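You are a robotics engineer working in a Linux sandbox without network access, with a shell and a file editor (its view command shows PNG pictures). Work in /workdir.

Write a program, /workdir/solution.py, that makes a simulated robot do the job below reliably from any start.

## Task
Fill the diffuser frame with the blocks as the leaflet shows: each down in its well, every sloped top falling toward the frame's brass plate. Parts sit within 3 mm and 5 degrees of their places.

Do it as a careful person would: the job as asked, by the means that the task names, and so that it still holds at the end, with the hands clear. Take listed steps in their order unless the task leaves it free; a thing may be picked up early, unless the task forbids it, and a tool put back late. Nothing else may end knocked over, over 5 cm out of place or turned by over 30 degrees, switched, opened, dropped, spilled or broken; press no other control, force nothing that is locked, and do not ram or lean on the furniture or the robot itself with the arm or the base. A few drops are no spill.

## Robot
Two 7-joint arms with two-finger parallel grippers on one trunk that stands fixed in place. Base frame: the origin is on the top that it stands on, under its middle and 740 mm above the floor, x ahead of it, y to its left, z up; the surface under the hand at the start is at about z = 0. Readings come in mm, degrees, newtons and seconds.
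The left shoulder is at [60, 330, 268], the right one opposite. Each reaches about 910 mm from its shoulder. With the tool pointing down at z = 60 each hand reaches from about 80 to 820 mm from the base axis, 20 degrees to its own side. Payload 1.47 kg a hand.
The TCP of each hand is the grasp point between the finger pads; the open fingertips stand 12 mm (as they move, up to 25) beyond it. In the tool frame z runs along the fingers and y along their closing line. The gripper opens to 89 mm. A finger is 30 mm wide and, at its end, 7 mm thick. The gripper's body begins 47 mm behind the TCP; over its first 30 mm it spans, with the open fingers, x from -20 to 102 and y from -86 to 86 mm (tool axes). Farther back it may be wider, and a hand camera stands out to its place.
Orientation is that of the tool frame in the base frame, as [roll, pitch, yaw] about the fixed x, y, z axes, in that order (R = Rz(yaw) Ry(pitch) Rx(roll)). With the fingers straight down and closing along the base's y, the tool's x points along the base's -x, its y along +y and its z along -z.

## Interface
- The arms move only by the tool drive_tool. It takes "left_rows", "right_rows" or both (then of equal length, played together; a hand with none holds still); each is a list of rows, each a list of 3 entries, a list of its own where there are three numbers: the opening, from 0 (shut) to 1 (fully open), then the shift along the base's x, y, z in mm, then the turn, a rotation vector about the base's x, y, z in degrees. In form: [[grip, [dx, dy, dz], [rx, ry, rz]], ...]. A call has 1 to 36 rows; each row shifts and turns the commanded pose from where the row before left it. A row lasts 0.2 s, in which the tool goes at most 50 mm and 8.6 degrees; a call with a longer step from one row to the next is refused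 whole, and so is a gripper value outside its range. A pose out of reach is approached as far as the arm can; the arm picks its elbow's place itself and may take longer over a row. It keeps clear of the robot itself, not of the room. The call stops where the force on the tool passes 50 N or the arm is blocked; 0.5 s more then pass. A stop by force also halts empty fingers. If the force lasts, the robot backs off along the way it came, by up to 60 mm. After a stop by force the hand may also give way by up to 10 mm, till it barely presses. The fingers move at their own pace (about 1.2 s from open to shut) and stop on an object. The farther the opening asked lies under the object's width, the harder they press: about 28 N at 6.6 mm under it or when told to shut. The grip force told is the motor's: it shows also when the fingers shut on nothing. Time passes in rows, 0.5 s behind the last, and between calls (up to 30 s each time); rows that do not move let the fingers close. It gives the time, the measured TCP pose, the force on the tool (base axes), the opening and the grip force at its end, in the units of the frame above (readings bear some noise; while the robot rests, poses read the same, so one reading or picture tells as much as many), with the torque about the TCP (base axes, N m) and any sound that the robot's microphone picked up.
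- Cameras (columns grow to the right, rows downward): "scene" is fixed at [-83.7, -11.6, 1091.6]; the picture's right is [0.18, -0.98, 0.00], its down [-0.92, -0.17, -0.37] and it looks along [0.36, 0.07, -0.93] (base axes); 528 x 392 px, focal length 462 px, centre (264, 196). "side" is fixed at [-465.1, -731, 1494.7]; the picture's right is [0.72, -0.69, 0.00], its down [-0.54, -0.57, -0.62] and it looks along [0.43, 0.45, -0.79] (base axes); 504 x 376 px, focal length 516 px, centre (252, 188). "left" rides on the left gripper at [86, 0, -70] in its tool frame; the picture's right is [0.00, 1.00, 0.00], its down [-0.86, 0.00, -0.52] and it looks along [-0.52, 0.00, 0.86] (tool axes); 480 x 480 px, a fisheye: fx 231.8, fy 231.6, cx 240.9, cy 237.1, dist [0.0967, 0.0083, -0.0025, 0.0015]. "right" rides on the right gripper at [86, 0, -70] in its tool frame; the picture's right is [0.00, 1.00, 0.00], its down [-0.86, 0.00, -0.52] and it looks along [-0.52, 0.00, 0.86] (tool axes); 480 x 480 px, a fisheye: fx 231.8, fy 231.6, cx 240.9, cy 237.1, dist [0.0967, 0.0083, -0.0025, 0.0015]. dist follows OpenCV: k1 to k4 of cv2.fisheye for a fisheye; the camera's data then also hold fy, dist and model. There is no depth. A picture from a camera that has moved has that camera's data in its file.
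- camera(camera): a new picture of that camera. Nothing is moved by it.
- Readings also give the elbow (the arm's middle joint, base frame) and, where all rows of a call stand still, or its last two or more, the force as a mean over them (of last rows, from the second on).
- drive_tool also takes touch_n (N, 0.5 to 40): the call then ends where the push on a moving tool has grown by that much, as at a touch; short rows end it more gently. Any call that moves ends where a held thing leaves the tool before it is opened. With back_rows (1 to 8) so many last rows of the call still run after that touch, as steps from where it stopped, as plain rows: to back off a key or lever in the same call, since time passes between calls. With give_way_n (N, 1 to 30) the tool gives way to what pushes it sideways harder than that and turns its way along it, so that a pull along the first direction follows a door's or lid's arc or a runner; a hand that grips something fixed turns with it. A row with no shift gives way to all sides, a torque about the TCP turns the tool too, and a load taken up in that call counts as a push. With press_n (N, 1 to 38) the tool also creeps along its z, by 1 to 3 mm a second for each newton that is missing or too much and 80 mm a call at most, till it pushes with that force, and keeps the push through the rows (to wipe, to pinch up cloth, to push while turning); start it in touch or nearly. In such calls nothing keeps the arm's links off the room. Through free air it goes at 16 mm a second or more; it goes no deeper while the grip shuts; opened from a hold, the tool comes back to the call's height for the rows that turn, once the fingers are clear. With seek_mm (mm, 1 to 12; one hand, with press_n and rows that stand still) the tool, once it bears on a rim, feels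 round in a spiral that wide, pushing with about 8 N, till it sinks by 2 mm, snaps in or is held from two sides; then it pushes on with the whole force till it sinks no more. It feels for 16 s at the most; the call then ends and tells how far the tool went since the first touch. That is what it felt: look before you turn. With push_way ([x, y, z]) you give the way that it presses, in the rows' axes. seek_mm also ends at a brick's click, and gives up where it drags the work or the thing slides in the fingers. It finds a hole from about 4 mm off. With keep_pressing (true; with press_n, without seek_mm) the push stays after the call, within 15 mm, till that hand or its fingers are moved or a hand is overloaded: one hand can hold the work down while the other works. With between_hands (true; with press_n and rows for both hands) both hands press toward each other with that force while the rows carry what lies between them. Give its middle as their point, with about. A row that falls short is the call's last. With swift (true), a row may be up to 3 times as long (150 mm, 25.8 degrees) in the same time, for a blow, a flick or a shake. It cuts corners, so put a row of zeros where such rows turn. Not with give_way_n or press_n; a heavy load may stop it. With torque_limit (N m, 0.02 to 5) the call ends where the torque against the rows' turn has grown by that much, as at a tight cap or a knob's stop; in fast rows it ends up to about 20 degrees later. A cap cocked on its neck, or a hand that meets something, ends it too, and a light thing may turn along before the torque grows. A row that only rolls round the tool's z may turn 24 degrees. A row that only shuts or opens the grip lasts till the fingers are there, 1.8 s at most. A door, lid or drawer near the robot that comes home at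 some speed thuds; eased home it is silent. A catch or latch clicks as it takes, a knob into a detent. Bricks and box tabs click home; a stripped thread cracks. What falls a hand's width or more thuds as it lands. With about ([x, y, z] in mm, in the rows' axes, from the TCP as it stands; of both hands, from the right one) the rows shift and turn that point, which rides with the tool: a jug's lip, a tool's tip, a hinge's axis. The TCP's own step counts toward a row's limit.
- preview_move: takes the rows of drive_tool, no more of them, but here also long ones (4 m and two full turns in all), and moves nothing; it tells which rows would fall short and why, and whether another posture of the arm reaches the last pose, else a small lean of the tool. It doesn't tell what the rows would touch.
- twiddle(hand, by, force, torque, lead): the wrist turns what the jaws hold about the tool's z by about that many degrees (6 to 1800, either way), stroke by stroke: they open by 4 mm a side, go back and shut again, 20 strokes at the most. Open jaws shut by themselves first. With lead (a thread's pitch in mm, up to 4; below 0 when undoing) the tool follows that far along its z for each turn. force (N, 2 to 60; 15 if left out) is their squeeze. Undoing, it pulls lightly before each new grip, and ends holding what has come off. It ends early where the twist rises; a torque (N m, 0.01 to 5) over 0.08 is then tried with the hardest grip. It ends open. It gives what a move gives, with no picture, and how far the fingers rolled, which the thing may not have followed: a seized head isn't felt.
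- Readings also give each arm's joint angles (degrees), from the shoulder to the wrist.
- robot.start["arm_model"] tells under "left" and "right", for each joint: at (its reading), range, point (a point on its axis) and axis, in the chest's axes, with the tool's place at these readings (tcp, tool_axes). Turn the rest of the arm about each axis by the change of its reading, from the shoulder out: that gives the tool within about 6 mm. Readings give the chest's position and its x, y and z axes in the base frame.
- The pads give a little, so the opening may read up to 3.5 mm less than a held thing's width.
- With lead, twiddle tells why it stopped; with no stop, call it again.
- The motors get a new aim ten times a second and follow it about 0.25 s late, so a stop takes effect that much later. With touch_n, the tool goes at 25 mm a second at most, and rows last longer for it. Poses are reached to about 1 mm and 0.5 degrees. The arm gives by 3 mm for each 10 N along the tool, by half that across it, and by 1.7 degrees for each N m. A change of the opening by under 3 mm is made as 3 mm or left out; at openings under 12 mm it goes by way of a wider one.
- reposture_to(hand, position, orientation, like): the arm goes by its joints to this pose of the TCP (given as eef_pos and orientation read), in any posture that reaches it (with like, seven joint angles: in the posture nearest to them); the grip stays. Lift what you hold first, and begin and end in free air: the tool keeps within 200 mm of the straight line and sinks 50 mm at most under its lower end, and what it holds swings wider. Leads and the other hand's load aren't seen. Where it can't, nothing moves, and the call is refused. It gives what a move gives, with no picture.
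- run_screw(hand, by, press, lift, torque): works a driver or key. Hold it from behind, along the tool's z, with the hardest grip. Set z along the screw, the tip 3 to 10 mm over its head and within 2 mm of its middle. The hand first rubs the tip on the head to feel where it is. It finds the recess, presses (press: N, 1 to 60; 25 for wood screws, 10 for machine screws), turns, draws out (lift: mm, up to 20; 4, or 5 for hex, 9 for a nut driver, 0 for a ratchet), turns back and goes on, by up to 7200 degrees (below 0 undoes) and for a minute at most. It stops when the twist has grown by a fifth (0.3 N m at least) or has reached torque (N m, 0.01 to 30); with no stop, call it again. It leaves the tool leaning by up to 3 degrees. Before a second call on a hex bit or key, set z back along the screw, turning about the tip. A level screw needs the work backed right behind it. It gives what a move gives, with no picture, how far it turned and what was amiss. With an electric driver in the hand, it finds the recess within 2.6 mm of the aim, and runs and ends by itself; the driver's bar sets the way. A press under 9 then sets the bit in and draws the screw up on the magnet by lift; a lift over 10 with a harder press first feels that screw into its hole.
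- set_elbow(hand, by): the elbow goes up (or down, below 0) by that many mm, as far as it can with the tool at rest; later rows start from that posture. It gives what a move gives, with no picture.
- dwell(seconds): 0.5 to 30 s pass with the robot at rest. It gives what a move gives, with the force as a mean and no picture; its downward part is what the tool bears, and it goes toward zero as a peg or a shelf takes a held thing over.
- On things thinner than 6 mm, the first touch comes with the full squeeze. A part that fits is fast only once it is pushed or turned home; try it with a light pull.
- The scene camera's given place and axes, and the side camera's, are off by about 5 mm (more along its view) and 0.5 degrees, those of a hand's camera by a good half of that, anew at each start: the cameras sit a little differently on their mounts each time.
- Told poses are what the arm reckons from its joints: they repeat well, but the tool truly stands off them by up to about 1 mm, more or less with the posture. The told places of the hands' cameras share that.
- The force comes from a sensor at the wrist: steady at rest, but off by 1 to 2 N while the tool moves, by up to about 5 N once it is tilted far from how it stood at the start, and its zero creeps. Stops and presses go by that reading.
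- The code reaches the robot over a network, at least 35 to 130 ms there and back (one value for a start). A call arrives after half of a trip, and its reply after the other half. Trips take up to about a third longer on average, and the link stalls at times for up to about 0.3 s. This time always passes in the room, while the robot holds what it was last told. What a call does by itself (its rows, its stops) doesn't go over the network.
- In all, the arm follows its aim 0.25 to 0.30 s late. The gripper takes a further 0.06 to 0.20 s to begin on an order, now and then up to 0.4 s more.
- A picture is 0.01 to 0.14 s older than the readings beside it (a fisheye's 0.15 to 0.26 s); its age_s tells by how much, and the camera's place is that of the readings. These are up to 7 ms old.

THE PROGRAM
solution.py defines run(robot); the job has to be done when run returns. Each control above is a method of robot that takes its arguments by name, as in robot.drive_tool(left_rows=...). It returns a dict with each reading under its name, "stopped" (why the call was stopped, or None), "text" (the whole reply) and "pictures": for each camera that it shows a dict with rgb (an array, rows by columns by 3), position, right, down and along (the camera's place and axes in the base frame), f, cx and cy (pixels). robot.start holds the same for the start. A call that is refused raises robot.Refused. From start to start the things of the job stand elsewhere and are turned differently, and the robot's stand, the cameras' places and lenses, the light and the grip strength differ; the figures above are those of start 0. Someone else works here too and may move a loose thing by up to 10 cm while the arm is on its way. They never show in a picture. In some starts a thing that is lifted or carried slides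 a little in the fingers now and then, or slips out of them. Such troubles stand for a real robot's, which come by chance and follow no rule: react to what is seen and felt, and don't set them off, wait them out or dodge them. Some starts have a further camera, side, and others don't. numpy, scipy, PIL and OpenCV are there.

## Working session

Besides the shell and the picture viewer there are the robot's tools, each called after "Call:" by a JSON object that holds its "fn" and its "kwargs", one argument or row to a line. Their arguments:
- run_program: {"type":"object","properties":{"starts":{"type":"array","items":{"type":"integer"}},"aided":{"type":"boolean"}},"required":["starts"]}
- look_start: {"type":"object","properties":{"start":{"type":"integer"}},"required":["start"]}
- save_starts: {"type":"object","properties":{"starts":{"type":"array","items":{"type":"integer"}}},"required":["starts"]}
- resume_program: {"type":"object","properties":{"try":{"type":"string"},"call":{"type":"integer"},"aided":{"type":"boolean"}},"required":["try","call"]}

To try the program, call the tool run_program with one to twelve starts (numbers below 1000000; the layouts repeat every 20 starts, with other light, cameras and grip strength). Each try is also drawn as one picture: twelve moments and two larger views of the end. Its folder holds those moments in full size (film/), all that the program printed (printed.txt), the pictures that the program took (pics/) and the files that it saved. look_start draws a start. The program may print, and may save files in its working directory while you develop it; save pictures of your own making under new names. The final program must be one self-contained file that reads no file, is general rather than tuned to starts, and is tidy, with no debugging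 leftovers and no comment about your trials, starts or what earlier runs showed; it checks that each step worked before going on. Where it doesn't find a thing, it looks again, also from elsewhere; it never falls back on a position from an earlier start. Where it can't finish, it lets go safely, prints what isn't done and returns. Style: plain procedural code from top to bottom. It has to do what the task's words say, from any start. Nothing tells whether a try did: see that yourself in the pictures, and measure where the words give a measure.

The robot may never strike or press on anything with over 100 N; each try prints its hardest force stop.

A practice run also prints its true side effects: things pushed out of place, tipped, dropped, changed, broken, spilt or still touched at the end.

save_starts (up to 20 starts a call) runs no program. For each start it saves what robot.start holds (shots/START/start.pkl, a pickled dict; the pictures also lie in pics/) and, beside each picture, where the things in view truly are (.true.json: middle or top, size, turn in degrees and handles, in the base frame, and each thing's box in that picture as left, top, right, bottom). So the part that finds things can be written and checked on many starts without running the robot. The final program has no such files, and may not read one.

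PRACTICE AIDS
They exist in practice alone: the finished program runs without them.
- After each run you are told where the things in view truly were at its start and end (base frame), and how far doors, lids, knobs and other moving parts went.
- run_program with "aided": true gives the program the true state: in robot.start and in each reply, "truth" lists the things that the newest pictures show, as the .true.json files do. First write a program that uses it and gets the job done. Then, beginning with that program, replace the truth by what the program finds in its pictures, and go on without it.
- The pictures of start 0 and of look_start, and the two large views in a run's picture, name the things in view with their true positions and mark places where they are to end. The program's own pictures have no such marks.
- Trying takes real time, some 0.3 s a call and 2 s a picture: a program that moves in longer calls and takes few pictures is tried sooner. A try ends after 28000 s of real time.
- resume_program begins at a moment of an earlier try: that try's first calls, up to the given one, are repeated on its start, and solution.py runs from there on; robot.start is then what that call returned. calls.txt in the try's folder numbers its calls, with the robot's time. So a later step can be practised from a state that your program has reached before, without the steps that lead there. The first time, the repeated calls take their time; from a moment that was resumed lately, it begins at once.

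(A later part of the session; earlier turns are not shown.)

```bash
cd /workdir && cat src/p0_head.py src/p1_geom.py src/p2_motion.py
```

```text
"""Fills the diffuser frame with its blocks as the leaflet shows.

Lengths are in mm, poses are 4x4 matrices in the base frame, joint angles are in radians.
A block's own frame stands in the middle of its foot, with +y toward the high side of its top.
The diffuser frame's own frame lies in the middle of its underside, with the brass plate at -y.
So a block sits right when it is turned like the frame.
"""
import itertools

import cv2
import numpy as np
from scipy import ndimage
from scipy.sparse.csgraph import shortest_path
from scipy.spatial.transform import Rotation

HANDS = ("left", "right")

# The kit. The colours are in the order of the leaflet's steps.
COLOURS = ("white", "yellow", "red", "blue")
COUNT = {"white": 5, "yellow": 4, "red": 3, "blue": 3}
HEIGHT = {"white": 40.0, "yellow": 65.0, "red": 90.0, "blue": 115.0}   # at the middle of the top
HALF = 20.0                 # half a block's width
SLOPE = 0.287               # of a block's top
ROWS, COLUMNS, PITCH = 3, 5, 45.2
FRAME_SIZE = np.array([254.0, 163.6, 28.0])
RIM_WIDTH, RIM_HEIGHT = 12.0, 24.0      # the dividers between the wells stand higher than the rim
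WELL_FLOOR = 12.0           # above the frame's underside
MAT_SIZE = np.array([310.0, 838.0, 8.0])

# The leaflet leans on a stand. Its own frame lies in the middle of its lower edge, with +y away
# from the reader. Its panel "from above" shows the wells' colours, with the plate at the bottom.
LEAFLET_SIZE, LEAFLET_LEAN = np.array([420.0, 193.0, 265.0]), 60.0
PANEL_MIDDLE, PANEL_PITCH = np.array([126.0, 69.3]), 24.6

# The furniture, as boxes (low corner, high corner) about the middle of the mat.
DESK = ((-421, -481, -40), (369, 535, 0))
WALLS = (((-285, 530, -40), (400, 700, 1500)),
         ((364, -1500, -800), (500, 700, 1500)),
         ((45, -248, 635), (400, 700, 900)))

TRAVEL_Z = 150.0            # hands travel above this height, clear of any block
CARRY_Z = 185.0             # and above this with a block, which may slide down in the fingers
FULL_OPENING = 89.0
NEUTRAL = np.array([93.0, 88.0, 85.0])      # how a camera shows the mat, till that is measured

now = {}                    # the newest readings
arms = {}                   # per hand: the arm's model, its opening, what it holds
mounts = {}                 # per hand camera: how it truly sits, seen from its told pose
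neutrals = {}               # per camera: how it shows the grey mat
world = {}                  # what has been found: mat, frame, leaflet, plan, blocks, failed grasps


class Trouble(Exception):
    """A step did not work."""


class NoWay(Trouble):
    """An arm can't get to a pose, so that it is no use trying the same again."""


# ---------------------------------------------------------------- poses

def pose(position=(0, 0, 0), turn=(0, 0, 0)):
    """A pose, or a stack of them, from positions and rotation vectors in radians."""
    position, turn = np.broadcast_arrays(np.asarray(position, float), np.asarray(turn, float))
    result = np.tile(np.eye(4), position.shape[:-1] + (1, 1))
    matrices = Rotation.from_rotvec(turn.reshape(-1, 3).copy()).as_matrix()
    result[..., :3, :3] = matrices.reshape(position.shape[:-1] + (3, 3))
    result[..., :3, 3] = position
    return result


def turned(axis, degrees):
    return pose(turn=np.radians(np.multiply.outer(degrees, np.eye(3)["xyz".index(axis)])))


def raised(poses, by):
    return pose(np.multiply.outer(by, [0, 0, 1.0])) @ poses


def carry(poses, points):
    """Points (..., n, 3), given in the poses' own frames, in the outer frame."""
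    return points @ np.swapaxes(poses[..., :3, :3], -1, -2) + poses[..., None, :3, 3]


def turn_between(start, end):
    """The rotation vector, in base axes, that turns one pose like the other."""
    matrices = end[..., :3, :3] @ np.swapaxes(start[..., :3, :3], -1, -2)
    return Rotation.from_matrix(matrices.reshape(-1, 3, 3)).as_rotvec().reshape(matrices.shape[:-1])


def between(start, end, part):
    result = pose(turn=part * turn_between(start, end)) @ start
    result[..., :3, 3] = (1 - part) * start[..., :3, 3] + part * end[..., :3, 3]
    return result


def length(vectors):
    return np.linalg.norm(vectors, axis=-1)


def tilt(poses):
    """How far the poses' z is from upright, in degrees."""
    return np.degrees(np.arccos(np.clip(poses[..., 2, 2], -1, 1)))


def pointing_down(position, yaw, lean=0.0):
    """A tool pose; its camera stands out toward the yaw, and a lean tips the fingers that way."""
    return pose(position) @ turned("z", yaw) @ turned("y", -np.asarray(lean)) @ turned("x", 180)


# ---------------------------------------------------------------- shapes

# A solid is convex, with six faces. Corner k has bits (x, y, z) = (4, 2, 1); face 2a + s lies
# on side s of axis a.
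CORNER_BITS = np.array(list(itertools.product((0, 1), repeat=3)))
FACE_CORNERS = np.array([np.flatnonzero(CORNER_BITS[:, axis] == side)
                         for axis in range(3) for side in (0, 1)])


def box_corners(low, high):
    return np.where(CORNER_BITS, high, low).astype(float)


def block_corners(colour):
    corners = box_corners((-HALF, -HALF, 0), (HALF, HALF, HEIGHT[colour]))
    corners[:, 2] += CORNER_BITS[:, 2] * SLOPE * corners[:, 1]
    return corners


def solid(corners):
    faces = corners[FACE_CORNERS]
    normals = np.cross(faces[:, 1] - faces[:, 0], faces[:, 2] - faces[:, 0])
    normals *= (np.sign(np.sum(normals * (faces[:, 0] - corners.mean(0)), 1)) / length(normals))[:, None]
    return {"corners": corners, "normals": normals, "offsets": np.sum(normals * faces[:, 0], 1)}


def block_solid(block):
    return solid(carry(block["pose"], block_corners(block["colour"])))


def frame_solids():
    outer = FRAME_SIZE[:2] / 2
    return [solid(carry(world["frame"], box_corners((*-half, 0), (*half, height))))
            for half, height in ((outer, RIM_HEIGHT), (outer - RIM_WIDTH, FRAME_SIZE[2]))]


MAT_CORNERS = box_corners(MAT_SIZE * (-0.5, -0.5, -1), MAT_SIZE * (0.5, 0.5, 0))


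def mat_solid():
    return solid(carry(world["mat"], MAT_CORNERS))


def leaflet_solid():
    """Until the leaflet is found, the whole strip behind the mat counts as taken."""
    margin = np.array([8, 8, 5] if "leaflet" in world else [150, 25, 5])
    corners = box_corners(LEAFLET_SIZE * (-0.5, 0, 0) - margin, LEAFLET_SIZE * (0.5, 1, 1) + margin)
    corners[[1, 5], 1] += LEAFLET_SIZE[2] / np.tan(np.radians(LEAFLET_LEAN))
    return solid(carry(world.get("leaflet", behind_mat()), corners))


def behind_mat():
    return world["mat"] @ pose((MAT_SIZE[0] / 2, 0, -MAT_SIZE[2])) @ turned("z", -90)


def furniture_solid(low, high):
    return solid(carry(raised(world["mat"], -MAT_SIZE[2]), box_corners(low, high)))


def distance_to(shape, points):
    """Distance of points from a solid; below zero inside it."""
    beyond = points @ shape["normals"].T - shape["offsets"]
    return length(np.maximum(beyond, 0)) + np.minimum(beyond.max(-1), 0)


def beads(start, end, radius, spacing):
    """Spheres (x, y, z, radius) in a row."""
    count = int(np.ceil(length(np.subtract(end, start)) / spacing)) + 1
    return np.c_[np.linspace(start, end, count), np.full(count, float(radius))]


def block_spheres(colour):
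    spheres = []
    for x, y in itertools.product((-15, 0, 15), repeat=2):
        spheres.append(beads((x, y, 5), (x, y, HEIGHT[colour] + SLOPE * y - 5), 6, 16))
    return np.vstack(spheres)


def sphere_gaps(spheres, others):
    """For each set in a stack of spheres, its least distance from the other spheres."""
    a, b = spheres[..., :3], others[..., :3]
    squares = (np.sum(a * a, -1)[..., :, None] + np.sum(b * b, -1)[..., None, :]
               - 2 * a @ np.swapaxes(b, -1, -2))
    gaps = np.sqrt(np.maximum(squares, 0)) - spheres[..., :, None, 3] - others[..., None, :, 3]
    return gaps.min((-1, -2))


def solid_gaps(spheres, shapes, within=40.0):
    """For each set in a stack of spheres, its least distance from the solids, up to a bound."""
    gaps = np.full(spheres.shape[:-1], within)
    low = spheres[..., :3] - spheres[..., 3:] - within
    high = spheres[..., :3] + spheres[..., 3:] + within
    for shape in shapes:
        near = (low[..., 2] < shape["corners"][:, 2].max()) & (high[..., 2] > shape["corners"][:, 2].min())
        for axis in (0, 1):
            near &= low[..., axis] < shape["corners"][:, axis].max()
            near &= high[..., axis] > shape["corners"][:, axis].min()
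        close = spheres[near]
        gaps[near] = np.minimum(gaps[near], distance_to(shape, close[:, :3]) - close[:, 3])
    return gaps.min(-1)


def carry_spheres(poses, spheres):
    centres = carry(poses, spheres[:, :3])
    return np.concatenate([centres, np.broadcast_to(spheres[:, 3:], centres.shape[:-1] + (1,))], -1)


# ---------------------------------------------------------------- the robot's body

# The right arm's links with all joints at zero, about its foot: (link, from, to, radius).
# The left arm is its mirror image.
LINK_CAPSULES = (
    (0, (0, 0, 25), (0, 0, 155), 47), (0, (-70, 0, 38), (-70, 0, 38), 26),
    (1, (0, 0, 185), (0, 0, 268), 47), (1, (0, -8, 268), (0, 62, 268), 49),
    (2, (0, 70, 268), (0, 70, 385), 47), (2, (0, 40, 385), (0, 0, 385), 47),
    (2, (0, 0, 410), (0, 0, 480), 44),
    (3, (8, 5, 495), (35, 20, 545), 44), (3, (52, -50, 561), (52, 30, 561), 44),
    (4, (52, -58, 561), (-25, -50, 640), 43), (4, (-25, -25, 645), (-25, 0, 645), 44),
    (4, (-25, 0, 670), (-25, 0, 745), 44),
    (5, (-25, -20, 775), (-25, -58, 860), 33), (5, (-25, -50, 903), (-25, 20, 903), 40),
    (6, (-45, 22, 900), (-101, 10, 890), 40), (6, (-101, 0, 915), (-101, 0, 990), 42))
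POST = np.vstack([beads((0, 0, 20), (0, 0, 50), 52, 30), beads((-85, 0, 88), (45, 0, 88), 32, 25),
                  beads((-12, 0, 110), (-180, 0, 800), 26, 30)])
PALM = np.vstack([beads((0, -34, -68), (0, 34, -68), 22, 14), beads((0, -24, -92), (0, 24, -92), 30, 24),
                  beads((0, -12, -125), (0, 12, -125), 38, 24), [[-32, 0, -125, 22]],
                  [[88, 0, -74, 19], [70, 0, -92, 11], [55, 0, -106, 11]]])


def swing(opening):
    """The angle at which the fingers' links stand out."""
    return np.arcsin((opening / 2 - 9) / 55)


def fingertip(opening):
    """How far the fingertips stand beyond the TCP: they swing forward as they shut."""
    return 55 * np.cos(swing(opening)) - 30


def finger_spheres(opening):
    tip, inner, bend = fingertip(opening), opening / 2, swing(opening) + np.radians(30)
    finger = [beads((x, inner + 3.5, tip - 3), (x, inner + 3.5, tip - 36), 4, 7) for x in (-12, -4, 4, 12)]
    for x in (-6, 6):
        finger.append([[x, inner + 6, tip - 20, 5], [x, inner + 8, tip - 30, 6], [x, inner + 11, tip - 39, 8],
                       [x, inner + 14, tip - 47, 11], [x, inner + 26, tip - 62, 12]])
        finger.append([[x / 2, 35 + reach * np.sin(bend), reach * np.cos(bend) - 91, radius]
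                       for reach, radius in ((24, 11), (46, 8))])
    finger = np.vstack(finger)
    return np.vstack([finger, finger * (1, -1, 1, 1)])


def set_up_arm(robot, hand):
    model = robot.start["arm_model"][hand]
    chest = np.array(robot.start["chest position"])
    axes = np.array(model["axis"])
    tool = pose(np.array(model["tcp"]) + chest, Rotation.from_matrix(np.transpose(model["tool_axes"])).as_rotvec())
    arms[hand] = arm = {"points": np.array(model["point"]) + chest, "axes": axes / length(axes)[:, None],
                        "tool": tool, "limits": np.radians(model["range"]).T, "load": None,
                        "side": 1.0 if hand == "right" else -1.0, "opening": FULL_OPENING,
                        "rest": posture(hand), "passed": []}
    _, tool, points, axes = forward(hand, -np.radians([model["at"]]))
    arm.update(tool=tool[0], points=points[0], axes=axes[0], foot=points[0, 0] * (1, 1, 0))
    links = [[] for _ in range(7)]
    for link, start, end, radius in LINK_CAPSULES:
        links[link].append(beads(start, end, radius, 30))
    around = np.radians(np.arange(0, 360, 20))
    links[0].append(np.c_[53 * np.cos(around), 53 * np.sin(around), 0 * around + 4, 0 * around + 12])
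    arm["links"] = [np.vstack(link) * (1, arm["side"], 1, 1) + np.append(arm["foot"], 0) for link in links]


def forward(hand, q):
    """For a stack of postures: the links' displacements, the tool pose, the joints' points and axes."""
    arm = arms[hand]
    link = np.tile(np.eye(4), (len(q), 1, 1))
    links, points, axes = [link], [], []
    for point, axis, angle in zip(arm["points"], arm["axes"], q.T):
        points.append(link[:, :3, :3] @ point + link[:, :3, 3])
        axes.append(link[:, :3, :3] @ axis)
        cross = np.cross(np.eye(3), axis)
        turn = np.sin(angle)[:, None, None] * cross + (1 - np.cos(angle))[:, None, None] * (cross @ cross)
        step = np.tile(np.eye(4), (len(q), 1, 1))
        step[:, :3, :3] += turn
        step[:, :3, 3] = -turn @ point
        link = link @ step
        links.append(link)
    return links, link @ arm["tool"], np.stack(points, 1), np.stack(axes, 1)


def solve(hand, goals, q, rounds, fixed=None):
    """Postures near q that put the tool at the goals, and whether they do so within the joints' ranges."""
    for _ in range(rounds):
        _, tool, points, axes = forward(hand, q)
        error = np.concatenate([(goals[:, :3, 3] - tool[:, :3, 3]) / 300, turn_between(tool, goals)], 1)
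        jacobian = np.concatenate([np.cross(axes, tool[:, None, :3, 3] - points) / 300, axes], 2)
        if fixed is not None:
            jacobian[:, fixed] = 0
        square = np.swapaxes(jacobian, 1, 2) @ jacobian + 1e-3 * np.eye(6)
        step = (jacobian @ np.linalg.solve(square, error[..., None]))[..., 0]
        q = q + step / np.maximum(1, np.abs(step).max(1, keepdims=True) / 0.5)
    if fixed is not None:
        q = (q + np.pi) % (2 * np.pi) - np.pi
        q[:, 3] %= 2 * np.pi
    low, high = arms[hand]["limits"]
    spare = np.radians([6, 6, 6, 2, 6, 6, 6])
    wrist_bent = q[:, 5] > np.radians(12)
    return q, (length(error) < 0.004) & wrist_bent & np.all((q > low + spare) & (q < high - spare), 1)


def postures(hand, goals, swivels=(0, -25, 25, -55, 55)):
    """Elbow-up postures for the goals, one for each swivel of the upper arm: (q, which goal)."""
    which = np.repeat(np.arange(len(goals)), len(swivels))
    goals, swivel = goals[which], np.radians(np.tile(swivels, len(goals)))
    wrist = goals[:, :3, 3] - 220 * goals[:, :3, 2] - arms[hand]["foot"]
    q = np.tile(np.radians([0, -15, 0, 130, 0, 65, 0]), (len(goals), 1))
    q[:, 0] = arms[hand]["side"] * np.arctan2(wrist[:, 1], wrist[:, 0]) - swivel
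    q[:, 2] = swivel
    _, tool, _, axes = forward(hand, q)
    q[:, 6] = np.sum(turn_between(tool, goals) * axes[:, 6], 1)
    q, good = solve(hand, goals, q, 16, fixed=2)
    return q[good], which[good]


def follow(hand, q, start, end):
    """The postures (steps, n, 7) along straight tool moves, and whether the arm can make them."""
    steps = 1 + int(max(length(end[:, :3, 3] - start[:, :3, 3]).max() / 20,
                        length(turn_between(start, end)).max() / 0.12))
    path, good = [q], np.ones(len(q), bool)
    for part in np.arange(1, steps + 1) / steps:
        q, reached = solve(hand, between(start, end, part), q, 4)
        good &= reached & (np.abs(q - path[-1]).max(1) < 0.35)
        path.append(q)
    return np.array(path[1:]), good


def hand_spheres(opening, load=None):
    """The gripper, and the block that it holds, in the tool frame."""
    parts = [PALM + (0, 0, 0, 2), finger_spheres(opening)]
    if load:
        parts.append(carry_spheres(load["grip"], block_spheres(load["colour"])))
    return np.vstack(parts)


def body_spheres(hand, q, opening, load=None):
    """For a stack of postures, the spheres of links 0 to 6 and of the hand."""
    links, tool, _, _ = forward(hand, q)
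    parts = [carry_spheres(link, spheres) for link, spheres in zip(links, arms[hand]["links"])]
    return parts + [carry_spheres(tool, hand_spheres(opening, load))]


def other(hand):
    return HANDS[1 - HANDS.index(hand)]


def posture(hand):
    return np.radians(now[hand + "_joint angles"])


def tool_pose(hand):
    turn = Rotation.from_euler("xyz", now[hand + "_orientation"], degrees=True)
    return pose(now[hand + "_eef_pos"], turn.as_rotvec())


def arm_spheres(hand, q):
    return np.concatenate(body_spheres(hand, q[None], arms[hand]["opening"]), 1)[0]


# ---------------------------------------------------------------- keeping clear

def room_solids(floor):
    boxes = WALLS + (((-1500, -1500, -500), (1500, 1500, floor)),)
    return [furniture_solid(*box) for box in boxes] + [leaflet_solid()]


def block_solids(without=None):
    return [block_solid(block) for block in world["blocks"] if block is not without]


def scene_solids(without=None):
    return frame_solids() + block_solids(without)


def obstacles(without=None):
    """The solids that a hand has to keep clear of at its work."""
    return room_solids(0) + [mat_solid()] + scene_solids(without)


def travel_height(load):
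    return CARRY_Z if load else TRAVEL_Z


def travel_bounds(load):
    """The solids that a hand has to keep clear of on its way."""
    return room_solids(travel_height(load) - 10)


def clearance(hand, q, opening, shapes, load=None):
    """For a stack of postures, the room to spare with the other arm at rest; below zero is too little."""
    strangers = np.vstack([POST, arm_spheres(other(hand), arms[other(hand)]["rest"]) + (0, 0, 0, 35)])
    spare = []
    for first in range(0, len(q), 100):
        parts = body_spheres(hand, q[first:first + 100], opening, load)
        open_hand = carry_spheres(forward(hand, q[first:first + 100])[1], hand_spheres(FULL_OPENING))
        trunk, moving = np.concatenate(parts[:3], 1), np.concatenate(parts[1:], 1)
        low, high = moving[..., :3].min((0, 1)) - 200, moving[..., :3].max((0, 1)) + 200
        near = np.all((strangers[:, :3] > low) & (strangers[:, :3] < high), 1)
        near[0] = True
        spare.append(np.min([
            solid_gaps(np.concatenate(parts[2:7], 1), shapes) - 14,
            solid_gaps(parts[7], shapes) - 1,
            sphere_gaps(moving, strangers[near]) - 16,
            sphere_gaps(np.concatenate(parts[5:], 1), trunk) - 15,
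            sphere_gaps(open_hand, trunk) - 28,
            sphere_gaps(parts[7], np.concatenate(parts[3:6], 1)) - 10], 0))
    return np.concatenate(spare) if spare else np.zeros(0)


def joint_line(start, end):
    return np.linspace(start, end, 2 + int(length((end - start) * (1, 1, 1, 1, 0.7, 0.7, 0.4)) / 0.045))


def find_route(hand, goal, seed):
    """Postures to pass on the way to the goal, with straight moves of the joints between them."""
    start, arm = posture(hand), arms[hand]
    shapes = travel_bounds(arm["load"])

    def spare(q):
        return clearance(hand, q, arm["opening"], shapes, arm["load"])

    needed = min(3.0, spare(np.array([start, goal])).min() - 2)
    if spare(joint_line(start, goal)).min() > needed:
        return [goal]
    random = np.random.default_rng(seed)
    along, inward, pull, scatter = random.uniform(0, 1, (4, 800, 1))
    folded = np.radians([0, -30, 0, 125, 0, 85, 0]) + inward * np.radians([0, -30, 0, 40, 0, -10, 0])
    nodes = start + along * (goal - start)
    nodes += np.sqrt(pull) * (folded - nodes) * (0, 1, 1, 1, 1, 1, 0)
    nodes += (0.04 + 0.4 * scatter ** 2) * random.normal(0, 1, nodes.shape) * (1, 1, 1, 1, 1, 1, 2)
    nodes = np.clip(nodes, arm["limits"][0] + 0.1, arm["limits"][1] - 0.1)
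    nodes = np.vstack([start, goal, *arm["passed"][-10:], nodes[spare(nodes) > 12][:120 + 40 * seed]])
    costs = length((nodes[:, None] - nodes) * (1, 1, 1, 1, 0.6, 0.6, 0.4)) ** 1.15 + 0.4
    costs[0, 1] = costs[1, 0] = np.inf
    checked = set()
    for _ in range(200 + 100 * seed):
        total, before = shortest_path(costs, indices=1, return_predecessors=True)
        if not np.isfinite(total[0]):
            break
        route = [0]
        while route[-1] != 1:
            route.append(before[route[-1]])
        for a, b in zip(route, route[1:]):
            if (a, b) not in checked and spare(joint_line(nodes[a], nodes[b])).min() <= needed:
                costs[a, b] = costs[b, a] = np.inf
                break
            checked.add((a, b))
        else:
            return list(nodes[route[1:]])
    return None


# ---------------------------------------------------------------- moving

def read(reply):
    now.update({name: value for name, value in reply.items() if name != "pictures"})
    return reply


def grip_value(hand):
    return 0.0 if arms[hand]["load"] else arms[hand]["opening"] / FULL_OPENING


def rows_to(hand, goal, step):
    start = tool_pose(hand)
    shift, turn = goal[:3, 3] - start[:3, 3], np.degrees(turn_between(start, goal))
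    count = int(np.ceil(max(length(shift) / step, length(turn) / 6, 1)))
    return [[grip_value(hand), list(shift / count), list(turn / count)]] * count


def drive(robot, hand, goal, step=35.0, **options):
    """Moves the tool straight to the goal. Returns why it stopped short, or None."""
    rows = rows_to(hand, goal, step)
    for first in range(0, len(rows), 36):
        stopped = read(robot.drive_tool(**{hand + "_rows": rows[first:first + 36]}, **options))["stopped"]
        if stopped:
            return stopped
    return None


def set_fingers(robot, hand, opening):
    rows = [[opening / FULL_OPENING, [0, 0, 0], [0, 0, 0]]] * 2
    read(robot.drive_tool(**{hand + "_rows": rows}))
    arms[hand]["opening"] = opening or 2 * HALF


def rise(robot, hand):
    """Takes the hand and its load straight up to travelling height."""
    tool = tool_pose(hand)
    spheres = carry_spheres(tool, hand_spheres(arms[hand]["opening"], arms[hand]["load"]))
    short = travel_height(arms[hand]["load"]) + 4 - (spheres[:, 2] - spheres[:, 3]).min()
    stopped = short > 8 and drive(robot, hand, raised(tool, short), step=20)
    if stopped:
        raise Trouble(f"the {hand} hand stopped on its way up: {stopped}")


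def short_hops(hand, start, end):
    """Splits a move of the joints, so that in each hop the tool stays near the straight line."""
    places = forward(hand, np.linspace(start, end, 11))[1][:, :3, 3]
    bow = length(places - np.linspace(places[0], places[-1], 11)).max()
    sag = min(places[0, 2], places[-1, 2]) - places[:, 2].min()
    if bow < 110 and sag < 30:
        return [end]
    return short_hops(hand, start, (start + end) / 2) + short_hops(hand, (start + end) / 2, end)


def travel(robot, hand, goal):
    """Takes the arm to a posture through free air. Only one arm is away from its rest at a time."""
    if np.abs(posture(other(hand)) - arms[other(hand)]["rest"]).max() > 0.05:
        park(robot, other(hand))
    rise(robot, hand)
    for seed in range(4):
        try:
            for node in find_route(hand, goal, seed) or ():
                for hop in short_hops(hand, posture(hand), node):
                    arms[hand]["passed"].append(hop)
                    tool = forward(hand, hop[None])[1][0]
                    angles = Rotation.from_matrix(tool[:3, :3]).as_euler("xyz", degrees=True)
                    reply = read(robot.reposture_to(hand=hand, position=list(tool[:3, 3]),
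                                                    orientation=list(angles), like=list(np.degrees(hop))))
                    if reply["stopped"]:
                        raise Trouble(f"the {hand} arm stopped on its way: {reply['stopped']}")
        except robot.Refused:
            continue
        astray = length((arm_spheres(hand, posture(hand)) - arm_spheres(hand, goal))[:, :3])
        if astray.max() < 60 and astray[-1] < 8:
            return
    raise NoWay(f"no way found for the {hand} arm")


def travel_to(robot, hand, goals):
    """Takes the tool to the first of these poses that the arm can get to."""
    arm = arms[hand]
    q, which = postures(hand, np.reshape(goals, (-1, 4, 4)))
    spare = clearance(hand, q, arm["opening"], travel_bounds(arm["load"]), arm["load"])
    cost = 3 * which + np.abs(q[:, 2]) - np.minimum(spare, 20) / 10
    usable = [index for index in np.argsort(cost) if spare[index] > 3]
    if not usable:
        raise NoWay(f"the {hand} arm can't take up that pose")
    travel(robot, hand, q[usable[0]])


def around_foot(hand, azimuth, radius, height, lean=0.0):
    """A pose that looks back at the arm's own foot; the azimuth counts toward the robot's middle."""
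    yaw = arms[hand]["side"] * np.asarray(azimuth, float)
    return pose(arms[hand]["foot"]) @ turned("z", yaw) @ pointing_down((radius, 0, height), 0, lean)


def park(robot, hand):
    """Takes an arm out of the way, to where it then rests."""
    try:
        travel_to(robot, hand, around_foot(hand, [-15, 0, 10], 230, 340))
    finally:
        arms[hand]["rest"] = posture(hand)
```

```bash
cd /workdir && cat src/p5_plan.py
```

```text
# ---------------------------------------------------------------- planning a move

OPENINGS = (60.0, 50.0)                 # to take a block: the usual one, and one for tight places
RELEASE_OPENING = 50.0
READY_HEIGHT = 21.0                     # of a block's foot over its place, for the last look
RELEASE_HEIGHTS = np.array([-1.0, 1, 3, 5])     # a block may slide the last bit into its well by itself
TRIES_PER_GRASP = 3
EASY = -2.0                             # a move that costs less is good enough


def all_grasps(colour):
    """Tool poses in the block's own frame, and for each the share of the pads that lies on the block."""
    top, tip = HEIGHT[colour], fingertip(2 * HALF)
    heights = np.unique(np.maximum([top - 9, top - 13, top - 19, top - 30, top / 2, 0], 16))
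    leans = (0, 8, -8, 16, -16) + tuple(sign * lean for lean in range(30, 181, 15) for sign in (1, -1))[:-1]
    height, side, lean, depth = grid(heights, (0, 90, 180, 270), leans, (-8.5, -2, 6, 11, 16)).reshape(-1, 4).T
    grasps = pointing_down(np.outer(height, (0, 0, 1)), side, lean) @ pose(np.outer(depth - tip, (0, 0, 1)))
    pads = grid(np.linspace(-13.5, 13.5, 10), (-HALF + 1, HALF - 1), tip - np.arange(1, 38, 2)).reshape(-1, 3)
    shape = solid(block_corners(colour))
    on_block = distance_to(shape, carry(grasps, pads)).reshape(len(grasps), 10, 2, -1) < 0
    share = on_block.mean((1, 3)).min(1)
    good = (share > 0.3) & (solid_gaps(carry_spheres(grasps, PALM), [shape]) > 10)
    return grasps[good], share[good]


def hover(tools, load):
    """The tool poses straight above these at which the hand and its load are at carrying height."""
    lowest = carry(tools @ load["grip"], block_corners(load["colour"]))[..., 2].min(-1)
    spheres = carry_spheres(tools, hand_spheres(OPENINGS[0]))
    return raised(tools, CARRY_Z + 4 - np.minimum(lowest, (spheres[..., 2] - spheres[..., 3]).min(-1)))


def hand_room(tools, opening, shapes):
    """The gap that the hand keeps on its way straight down to each pose; none where it points up."""
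    room = np.where(tools[:, 2, 2] < -0.2, 40.0, -1)
    for lift in (0, 10, 20, 35, 50, 70, 90):
        free = room > 0
        if free.any():
            spheres = carry_spheres(raised(tools[free], lift), hand_spheres(opening))
            room[free] = np.minimum(room[free], solid_gaps(spheres, shapes))
    return room


def way_down(hand, tool, load, opening, shapes):
    """The best posture high above a tool pose from which the arm can go straight down to it, and the
    room that the arm has to spare; None if there is no such posture."""
    q, _ = postures(hand, tool[None])
    q = q[clearance(hand, q, opening, shapes) > 0]
    if not len(q):
        return None
    path, good = follow(hand, q, np.tile(tool, (len(q), 1, 1)), np.tile(hover(tool, load), (len(q), 1, 1)))
    path = np.concatenate([q[None], path[1:-1:2], path[-1:]])
    spare, own = (clearance(hand, path.reshape(-1, 7), opening, near).reshape(len(path), -1).min(0)
                  for near in (shapes, []))
    spare = np.min([spare, clearance(hand, path[-1], opening, travel_bounds(load)),
                    clearance(hand, path[-1], OPENINGS[0], [], load)], 0)
    swivel = np.abs(path[..., 2]).max(0)
    worth = np.where(good & (spare > 0) & (swivel < 1.4), np.minimum(own, 25) - 6 * swivel, -np.inf)
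    return (path[-1, worth.argmax()], own[worth.argmax()]) if np.isfinite(worth.max()) else None


def reachable(hand, tools, opening, shapes):
    """A quick test of many tool poses: can the arm take them up at all?"""
    good = np.zeros(len(tools), bool)
    if len(tools):
        q, which = postures(hand, tools, (0, -45, 45))
        good[which[clearance(hand, q, opening, shapes) > -3]] = True
    return good


def uncovered(block, at):
    """Whether a block can go straight up from a pose, or down to it, without meeting another."""
    spheres = carry_spheres(raised(at, np.arange(10, 130, 10)), block_spheres(block["colour"]))
    return solid_gaps(spheres, block_solids(block)).min() > -4


def failures(hand, tools):
    """How often this hand has failed at about these poses."""
    count = np.zeros(len(tools))
    for which, failed in world["failed"]:
        if which == hand:
            count += (length(tools[:, :3, 3] - failed[:3, 3]) < 30) & (length(turn_between(tools, failed)) < 0.3)
    return count


def plan_move(block, targets):
    """The best way to take a block to one of the targets (pose, well or None, extra cost), or None."""
    if not uncovered(block, block["pose"]):
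        return None
    grasps, share = all_grasps(block["colour"])
    picks, shapes = block["pose"] @ grasps, obstacles(without=block)
    rooms = np.array([hand_room(picks, opening, shapes) for opening in OPENINGS])
    narrow = rooms[1] > rooms[0] + 2
    narrow &= rooms[0] < 6
    room = np.where(narrow, rooms[1], rooms[0])
    lever = length((carry(picks, np.array([[0, 0, 10.0]]))[:, 0] - middle(block))[:, :2])
    cost = (narrow + tilt(picks @ turned("x", 180)) / 60 + lever / 100
            - 5 * np.minimum(share, 0.7) - np.minimum(room, 8) / 5)
    usable = np.flatnonzero(room > 2)
    options = []
    for index, (target, well, extra) in enumerate(targets):
        puts = target @ grasps[usable]
        room = hand_room(puts, RELEASE_OPENING, shapes)
        fits = room > (2 if well else 5)
        total = (cost[usable] + extra + tilt(puts @ turned("x", 180)) / (25 if well else 60)
                 + np.maximum(8 - room, 0) / 4)
        options += [(value, grasp, index) for value, grasp in zip(total[fits], usable[fits])]
    nearest_first = sorted(HANDS, key=lambda hand: length(middle(block) - arms[hand]["foot"]))
    ways, best = {}, None
    for rank, hand in enumerate(nearest_first):
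        wanted = np.unique([grasp for _, grasp, _ in options]).astype(int)
        failed = failures(hand, picks)
        can_pick = set(wanted[reachable(hand, picks[wanted], OPENINGS[1], shapes) & (failed[wanted] < TRIES_PER_GRASP)])
        left = sorted((value + 1.5 * failed[grasp] ** 2, grasp, index)
                      for value, grasp, index in options if grasp in can_pick)[:400]
        puts = np.reshape([targets[index][0] @ grasps[grasp] for _, grasp, index in left], (-1, 4, 4))
        left = list(itertools.compress(left, reachable(hand, puts, RELEASE_OPENING, shapes)))
        for value, grasp, index in left[:60]:
            value += 0.7 * rank
            if best and value > best["cost"] - 0.05:
                break
            load = {"colour": block["colour"], "grip": np.linalg.inv(grasps[grasp])}
            opening, (target, well, _) = OPENINGS[int(narrow[grasp])], targets[index]
            if (hand, grasp) not in ways:
                ways[hand, grasp] = way_down(hand, picks[grasp], load, opening, shapes)
            way = ways[hand, grasp]
            put = way and way_down(hand, target @ grasps[grasp], load, RELEASE_OPENING, shapes)
            if put:
                value += max(0, 18 - min(way[1], put[1])) / 9
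                if not best or value < best["cost"]:
                    best = {"cost": value, "block": block, "hand": hand, "load": load, "opening": opening,
                            "above": way[0], "target": target, "well": well}
    return best


def tool_over(hand, place, height):
    return raised(place, height) @ np.linalg.inv(arms[hand]["load"]["grip"])


def release_height(hand, place):
    """How low over its place the held block can go, so that the opening fingers drag no neighbour; or None."""
    room = hand_room(tool_over(hand, place, RELEASE_HEIGHTS), RELEASE_OPENING, obstacles())
    return next(iter(RELEASE_HEIGHTS[room > 3]), None)


def plan_put(hand, targets):
    """The first target that the held block can be taken to, as it sits in the fingers: (posture, pose, well)."""
    load, shapes = arms[hand]["load"], obstacles()
    for target, well, _ in targets:
        target = well_pose(well) if well else target
        height = release_height(hand, target)
        way = height and way_down(hand, tool_over(hand, target, max(height, 3)), load, RELEASE_OPENING, shapes)
        if way:
            return way[0], target, well
    raise Trouble(f"the {load['colour']} block can't be taken to its place in this grip")


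def free_spots(block, lying, away_from=()):
    """Flat places for a block with room around them, best those on the mat where the hands work at ease."""
    places = desk_places()[::3, ::3].reshape(-1, 3)
    inside = inside_by(world["mat"], MAT_SIZE, places)
    places[:, 2] = MAT_SIZE[2] * (inside > 0)
    reach = max(30.0, lying * (HEIGHT[block["colour"]] / 2 + 8))
    shapes = scene_solids(block) + room_solids(-400)
    room = np.min([distance_to(shape, places + (0, 0, 20)) for shape in shapes], 0) - reach
    from_feet = np.min([length(places - arms[hand]["foot"]) for hand in HANDS], 0)
    worth = (np.minimum(room, 90) + 25 * (inside > 0) - np.abs(from_feet - 330) / 6
             - np.abs(places[:, 1] - world["mat"][1, 3]) / 15 - length(places - middle(block)) / 25)
    low, high = np.array(DESK)[:, :2] + world["mat"][:2, 3]
    good = np.all((places[:, :2] > low + reach + 80) & (places[:, :2] < high - reach - 60), 1)
    good &= (np.abs(inside) > reach + 8) & (room > 12) & (from_feet > 130 + reach) & (length(places) > 100 + reach)
    for point in away_from:
        good &= length((places - point)[:, :2]) > 150
    for _, failed in world["failed"]:
        worth -= 40 * (length((places - failed[:3, 3])[:, :2]) < 60)
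    spots = []
    while len(spots) < 4 and good.any():
        spots.append(places[np.where(good, worth, -np.inf).argmax()])
        good &= length(places - spots[-1]) > 100
    return spots


def open_wells(colour):
    taken = [block["well"] for block in world["blocks"]]
    return [well for well, wanted in world["plan"].items() if wanted == colour and well not in taken]


def well_targets(block):
    return [(well_pose(well), well, length(well_pose(well)[:3, 3] - middle(block)) / 400)
            for well in open_wells(block["colour"]) if uncovered(block, well_pose(well))]


def standing_targets(spot):
    return [(pose(spot) @ turned("z", yaw), None, 0.3 if yaw % 90 else 0) for yaw in range(0, 360, 45)]


def lying_targets(colour, spot, yaw):
    at = pose(spot + (0, 0, HALF)) @ turned("z", yaw) @ turned("y", -90)
    return [(centred(colour, at @ turned("z", roll)), None, 0) for roll in (0, 90, 180, 270)]


def aside_targets(block, away_from=()):
    """Poses in free places, standing or lying."""
    targets = [target for spot in free_spots(block, False, away_from)[:2] for target in standing_targets(spot)]
    for spot, yaw in itertools.product(free_spots(block, True, away_from)[:2], (0, 90, 180, 270)):
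        targets += [(at, None, 1.5) for at, _, _ in lying_targets(block["colour"], spot, yaw)]
    return targets


def cheapest(moves):
    """The first of the moves that is easy, or else the best of them; None if there is none."""
    found = []
    for move in filter(None, moves):
        if move["cost"] < EASY:
            return move
        found.append(move)
    return min(found, key=lambda move: move["cost"], default=None)


def followed_by(next_step, move):
    """The move, rated by the harder of itself and the next step; None if either can't be made."""
    if not move:
        return None
    block, here = move["block"], move["block"]["pose"]
    block["pose"] = move["target"]
    sequel = next_step(block)
    block["pose"] = here
    return sequel and dict(move, cost=max(move["cost"], sequel["cost"]))


def into_well(block):
    ready = block["colour"] == next_colour() and tilt(block["pose"]) < 45
    return plan_move(block, well_targets(block)) if ready else None


def stand_up(block):
    """A move that stands a block where it can be taken into its well."""
    moves = (plan_move(block, standing_targets(spot)) for spot in free_spots(block, False))
    due = block["colour"] == next_colour()
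    return cheapest(followed_by(into_well, move) if due else move for move in moves)


def lay_handy(block):
    """A move that lays a block where it can be stood up."""
    ways = itertools.product(free_spots(block, True), (0, 90, -90, 180))
    moves = (plan_move(block, lying_targets(block["colour"], spot, yaw)) for spot, yaw in ways)
    return cheapest(followed_by(stand_up, move) for move in moves)


def set_aside(block, away_from=()):
    return plan_move(block, aside_targets(block, away_from))


def off_frame(block):
    return cheapest(step(block) for step in (stand_up, set_aside))


def make_room(block):
    """A move that takes away a neighbour, seated or not, that keeps the hand from a block."""
    blocks = world["blocks"]
    near = sorted(blocks, key=lambda known: length((middle(known) - middle(block))[:2]))[1:8]
    for group in itertools.chain(*(itertools.combinations(near, count) for count in (1, 2, len(near)))):
        world["blocks"] = [known for known in blocks if not any(known is member for member in group)]
        helps = set_aside(block)
        world["blocks"] = blocks
        for neighbour in group if helps else ():
            move = off_frame(neighbour)
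            if move:
                return move
    return None


def next_colour():
    return next((colour for colour in COLOURS if open_wells(colour)), None)


def astray(block):
    """Whether a loose block lies on the frame, or was found to be hemmed in beside it."""
    return block.get("hemmed") or inside_by(world["frame"], FRAME_SIZE, middle(block)[None])[0] > -HALF


def next_move():
    """First clears the frame of stray blocks. Then takes a block of the colour that is due into its well,
    by way of another place if need be; failing that, clears away a block that is in the way."""
    loose = loose_blocks()
    strays = list(filter(astray, loose))
    for step, block in itertools.product((into_well, off_frame, make_room), strays):
        move = step(block)
        if move:
            return move
    due = sorted((block for block in loose if block["colour"] == next_colour()),
                 key=lambda block: (tilt(block["pose"]) > 8, length(middle(block) - world["frame"][:3, 3])))
    for step, block in itertools.product((into_well, stand_up, lay_handy), due):
        move = step(block)
        if move:
            return move
    if not due:
        return None
    needed = np.array([middle(block) for block in due] + [target[:3, 3] for target, _, _ in well_targets(due[0])])
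    gaps = [length((needed - middle(block))[:, :2]).min() for block in loose]
    for index in np.argsort(gaps):
        move = 0 < gaps[index] < 145 and set_aside(loose[index], needed)
        if move:
            return move
    for block in due:
        block["hemmed"] = True
    return next(filter(None, map(make_room, due)), None)
```

```bash
cd /workdir && cat src/p6_job.py
```

```text
# ---------------------------------------------------------------- looking round

def find_desk(robot):
    """Finds the mat, which tells where the desk and the walls are."""
    views = [make_view(camera, picture) for camera, picture in robot.start["pictures"].items()]
    for _ in range(3):
        mat = find_mat(views)
        if mat is not None:
            world["mat"] = mat
            return
        for hand in HANDS:
            drive(robot, hand, turned("z", 10 * (hand == "left") - 5) @ raised(tool_pose(hand), 30), touch_n=10)
            arms[hand]["rest"] = posture(hand)
        views = [look(robot, camera) for camera in robot.start["pictures"]]
    raise Trouble("the mat is not to be seen")


def viewpoints(hand):
    """Poses from which a hand's camera takes in the desk and the leaflet, each with some alternatives."""
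    centre = pose(world["mat"][:3, 3] * (1, 1, 0))
    goals = [around_foot(hand, [-30, -20, -10, 0], 260, 280), around_foot(hand, [20, 30], 370, 290),
             around_foot(hand, [65, 55], 300, 280)]
    for yaw, ahead, height, lean in ((90, -10, 210, 0), (165, 30, 190, 0), (-10, 0, 240, -15)):
        goal = centre @ turned("z", yaw * arms[hand]["side"]) @ pointing_down((ahead, 0, height), 0, lean)
        goals.append(raised(goal, np.array([0, 40])))
    if hand == "right" and "plan" not in world:
        goals.append(centre @ pointing_down([(20, -100, 200), (20, -100, 240)], 180, -15))
    return goals


def tour(robot):
    """Pictures from all round. Each tour after the first looks from somewhat other places."""
    world["tours"] += 1
    random = np.random.default_rng(world["tours"])
    views = []
    for hand in sorted(HANDS, key=lambda hand: -np.abs(posture(hand) - arms[hand]["rest"]).max()):
        for goals in viewpoints(hand):
            if world["tours"] > 1:
                aside = pose(random.uniform(-70, 70, (3, 3)) * (1, 1, 0.3)) @ goals[0]
                goals = np.concatenate([aside @ turned("z", random.uniform(-30, 30, 3)), goals])
            try:
                travel_to(robot, hand, goals)
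            except Trouble:
                continue
            views.append(look(robot, hand))
    return views


def set_frame(frame):
    """The seated blocks go with the frame."""
    world["frame"] = frame
    for block in seated_blocks():
        block["pose"] = well_pose(block["well"])


def well_of(block):
    """The well of its colour in which a block sits as it should, or None."""
    for well in open_wells(block["colour"]):
        proper = dict(block, pose=well_pose(well))
        if length(middle(block) - middle(proper)) < 4 and length(turn_between(block["pose"], proper["pose"])) < 0.1:
            return well
    return None


def gone(block, views):
    """Whether the views show something else where a block was last known to be."""
    corners = carry(block["pose"], block_corners(block["colour"]))
    faces = corners[FACE_CORNERS]
    points = (0.6 * faces + 0.4 * faces.mean(1, keepdims=True)).reshape(-1, 3)
    shapes = scene_solids() + [leaflet_solid()]
    votes = [sample(view["evidence"][block["colour"]], project(view, points[in_sight(view, points, shapes)]))
             for view in views if length(eye(view)[:3, 3] - points.mean(0)) < 450]
    votes = np.concatenate(votes + [[]])
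    return len(votes) > 3 and np.mean(votes > -0.5) < 0.5


def forget(block):
    world["blocks"] = [known for known in world["blocks"] if known is not block]


def confirm(block, views):
    """Whether new views show a block where it was known to be, with its top sloping as it did.
    Corrects the pose of a loose block by them."""
    colour, shapes = block["colour"], scene_solids(block)
    views = nearest_views(views, colour, block["pose"], shapes)
    at, score, count = fit(colour, block["pose"], views, CLOSE, shapes)
    rolled = best_fit(colour, block["pose"] @ turned("z", [90, 180, 270]), views, CLOSE, shapes)[0]
    if gone(block, views) or (count > 20 and score < max(0.25, rolled - 0.1)):
        return False
    if not block["well"]:
        block["pose"] = at
    return True


def check_upright(block, views):
    """A seated block that has been tipped, and is stuck like that in its well, counts as loose again."""
    colour, shapes = block["colour"], scene_solids(block)
    views = nearest_views(views, colour, block["pose"], shapes)
    score, at = best_fit(colour, [block["pose"]], views, (3, 3, 2, 5, 5, 4), shapes)
    if tilt(at) > 5 and score > best_fit(colour, [block["pose"]], views, CLOSE, shapes)[0] + 0.13:
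        block.update(pose=at, well=None)


def find_again(block, views):
    """Whether a loose block is still about where it was, in whatever way it lies there."""
    score, block["pose"] = fit_block(block["colour"], block["pose"], views, scene_solids(block))
    return score > 0.33 and not gone(block, views)


def survey(robot):
    """Finds the frame, the leaflet's plan and the blocks, or checks what is known of them."""
    for _ in range(3):
        views = tour(robot)
        frame = find_frame(views)
        if frame is None:
            continue
        set_frame(frame)
        if "plan" not in world:
            calibrate(views)
            guesses = world["mat"] @ pose(grid([-12, 0, 12], [-12, 0, 12], [0]).reshape(-1, 3))
            world["mat"] = best_fit("mat", guesses, views, RESTING, ())[1]
            world.update(read_leaflet(views))
            if "plan" not in world:
                continue
            find_blocks(views)
            calibrate(views)
        for block in seated_blocks():
            check_upright(block, views)
        for block in world["blocks"]:
            if not (confirm if block["well"] else find_again)(block, views):
                forget(block)
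        if any(map(missing, COLOURS)):
            find_blocks(views)
        for block in world["blocks"]:
            block["well"] = block["well"] or well_of(block)
        if not any(map(missing, COLOURS)):
            return
    if "plan" not in world:
        raise Trouble("the frame and the leaflet are not to be seen")


# ---------------------------------------------------------------- handling a block

def holding(hand):
    return abs(now[hand + "_gripper_width"] - 2 * HALF) < 6


def lower(robot, hand, goal):
    """Goes down to a pose, and gives up at a touch."""
    stopped = drive(robot, hand, goal, step=10, touch_n=8)
    if stopped:
        raise Trouble(f"the {hand} hand did not get down: {stopped}")
    if length(tool_pose(hand)[:3, 3] - goal[:3, 3]) > 4:
        raise NoWay(f"the {hand} hand does not reach down there")


def pick(robot, move):
    """Takes a block up, looking at it and its neighbours twice on the way down."""
    hand, block, grasp = move["hand"], move["block"], np.linalg.inv(move["load"]["grip"])
    near = [known for known in loose_blocks() if length(middle(known) - middle(block)) < 170]
    travel(robot, hand, move["above"])
    set_fingers(robot, hand, move["opening"])
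    views = []
    for last_look in (False, True):
        views.append(look(robot, hand))
        if any(gone(known, views[-1:]) for known in near) or not confirm(block, views):
            raise Trouble(f"the {block['colour']} block or one near it is not where it was")
        tool = block["pose"] @ grasp
        fingers = carry_spheres(tool, finger_spheres(move["opening"]))
        clear = block_solid(block)["corners"][:, 2].max() + 15 - (fingers[:, 2] - fingers[:, 3]).min()
        drive(robot, hand, raised(tool, tool_pose(hand)[2, 3] - tool[2, 3]))
        lower(robot, hand, raised(tool, 0 if last_look else clear))
    set_fingers(robot, hand, 0)
    if not holding(hand):
        raise Trouble(f"the fingers did not shut on the {block['colour']} block")
    forget(block)
    arms[hand]["load"] = dict(move["load"])
    rise(robot, hand)


def held_block(hand):
    load = arms[hand]["load"]
    return {"colour": load["colour"], "pose": tool_pose(hand) @ load["grip"], "well": None}


def measure_grip(hand, view):
    """Finds how the block sits in the fingers now. Returns how far it has slid, or None if that is not to be seen."""
    load, tool = arms[hand]["load"], tool_pose(hand)
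    colour, before = load["colour"], tool @ load["grip"]
    spread, shapes = (5, 1.5, 5, 0.4, 6, 0.4), scene_solids()

    def slid(at):
        return length(carry(at, block_corners(colour)) - carry(before, block_corners(colour))).max()

    slides = grid(np.arange(-24, 25, 8), [0], np.arange(-8, 33, 8), [0], [-14, 0, 14], [0]).reshape(-1, 6)
    fits = [best_fit(colour, [tool @ twisted(slide) @ load["grip"]], [view], spread, shapes, tool)
            for slide in slides if length(slide[:3]) < 35]
    score, at = max(fits, key=lambda pair: pair[0] - slid(pair[1]) / 300 - max(0, (pair[1] - before)[2, 3]) / 150)
    otherwise = best_fit(colour, lookalikes(colour, at)[1:], [view], spread, shapes, tool)
    if otherwise[0] > max(score + 0.1, 0.5):
        score, at = otherwise
    if score < 0.28:
        return None
    load["grip"] = np.linalg.inv(tool) @ at
    return slid(at)


def follow_frame(hand, view):
    """Finds the frame again in a view from over it. Returns how far it has moved."""
    before = world["frame"]
    shapes = [block_solid(block) for block in loose_blocks() + [held_block(hand)]]
    frame, score, _ = fit("frame", before, [view], (4, 4, 1, 0.005, 0.005, 2), shapes, riders=seated_blocks())
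    if score < 0.25:
        raise Trouble("the frame is not where it was")
    set_frame(frame)
    return length(frame[:3, 3] - before[:3, 3])


def all_as_planned(robot, hand, well):
    """Measures the held block and, over a well, the frame. Returns whether they have stayed near their places."""
    view = look(robot, hand)
    if not holding(hand):
        raise Trouble(f"the block slipped out of the {hand} hand")
    slid = measure_grip(hand, view)
    if not well:
        return slid is None or slid < 8
    return slid is not None and slid + follow_frame(hand, view) < 8


def height_over(hand, place):
    return held_block(hand)["pose"][2, 3] - place[2, 3]


def bring_down(robot, hand, target, well):
    """Lowers the held block to its place, taking aim high over it and again before its foot goes out
    of sight between its neighbours. Returns whether it got there."""
    tops = [shape["corners"][:, 2].max() - target[2, 3] for shape in block_solids()
            if length((shape["corners"].mean(0) - target[:3, 3])[:2]) < 1.2 * PITCH]
    for height in (max(tops + [READY_HEIGHT]), READY_HEIGHT):
        if not all_as_planned(robot, hand, well):
            return False
        place = well_pose(well) if well else target
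        drive(robot, hand, tool_over(hand, place, height_over(hand, place)), touch_n=8)
        if drive(robot, hand, tool_over(hand, place, height), step=10, touch_n=6):
            return False
    height = release_height(hand, place)
    if height is None:
        return False
    drive(robot, hand, tool_over(hand, place, height), step=2, touch_n=16 if well else 5)
    return holding(hand) and height_over(hand, place) < RELEASE_HEIGHTS[-1] + 2


def put(robot, hand, targets):
    """Sets the held block down at the first of the targets that it can be taken to, and checks it there."""
    for _ in range(6):
        above, target, well = plan_put(hand, targets)
        travel(robot, hand, above)
        if bring_down(robot, hand, target, well):
            break
    else:
        world["failed"].append((hand, tool_pose(hand)))
        raise Trouble("the block does not go down into its place")
    block = dict(held_block(hand), pose=well_pose(well) if well else target)
    let_go(robot, hand)
    world["blocks"].append(block)
    if not confirm(block, [look(robot, hand)]):
        forget(block)
        raise Trouble(f"the {block['colour']} block did not stay where it was put")
    block["well"] = well_of(block)
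    set_frame(world["frame"])


def let_go(robot, hand):
    arms[hand]["load"] = None
    if arms[hand]["opening"] < RELEASE_OPENING:
        set_fingers(robot, hand, np.clip(now[hand + "_gripper_width"] + 10, RELEASE_OPENING, FULL_OPENING))
    rise(robot, hand)


def get_clear(robot, hand):
    """After a step that did not work: sets down what the hand still holds, and goes up."""
    try:
        if arms[hand]["load"] and holding(hand):
            put(robot, hand, aside_targets(held_block(hand)))
    except (Trouble, robot.Refused):
        if arms[hand]["load"] and holding(hand):
            drive(robot, hand, raised(tool_pose(hand), -tool_pose(hand)[2, 3]), step=5, touch_n=5)
    let_go(robot, hand)


# ---------------------------------------------------------------- the job

def make_move(robot, move):
    hand = move["hand"]
    try:
        pick(robot, move)
        targets = [(move["target"], move["well"], 0)]
        put(robot, hand, targets + (well_targets(held_block(hand)) if move["well"] else []))
    except (Trouble, robot.Refused) as trouble:
        grasp = move["block"]["pose"] @ np.linalg.inv(move["load"]["grip"])
        world["failed"] += [(hand, grasp)] * (TRIES_PER_GRASP if isinstance(trouble, NoWay) else 1)
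        get_clear(robot, hand)
        raise


def fill_frame(robot):
    """Puts the blocks in, colour by colour, and ends once a last look round finds them all in place."""
    setbacks = 0
    for _ in range(60):
        if not next_colour():
            survey(robot)
        if not next_colour():
            return
        try:
            move = next_move()
            if not move:
                raise Trouble(f"no {next_colour()} block can be taken")
            make_move(robot, move)
            setbacks = 0 if move["well"] else setbacks
        except (Trouble, robot.Refused) as trouble:
            setbacks += 1
            if setbacks > 8:
                raise
            print(f"Looking again: {trouble}")
            survey(robot)


def run(robot):
    for state in (now, arms, mounts, neutrals, world):
        state.clear()
    world.update(blocks=[], failed=[], tours=0)
    read(robot.start)
    for hand in HANDS:
        set_up_arm(robot, hand)
    try:
        find_desk(robot)
        for hand in HANDS:
            park(robot, hand)
        survey(robot)
        fill_frame(robot)
        for hand in HANDS:
            park(robot, hand)
    except (Trouble, robot.Refused) as trouble:
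        print(f"Stopped: {trouble}")
    seated = [block["colour"] for block in seated_blocks()]
    left = [f"{COUNT[colour] - seated.count(colour)} {colour}" for colour in COLOURS if seated.count(colour) < COUNT[colour]]
    print(f"Not done: these blocks are not in their wells: {', '.join(left)}." if left else "All blocks are in their wells.")
```

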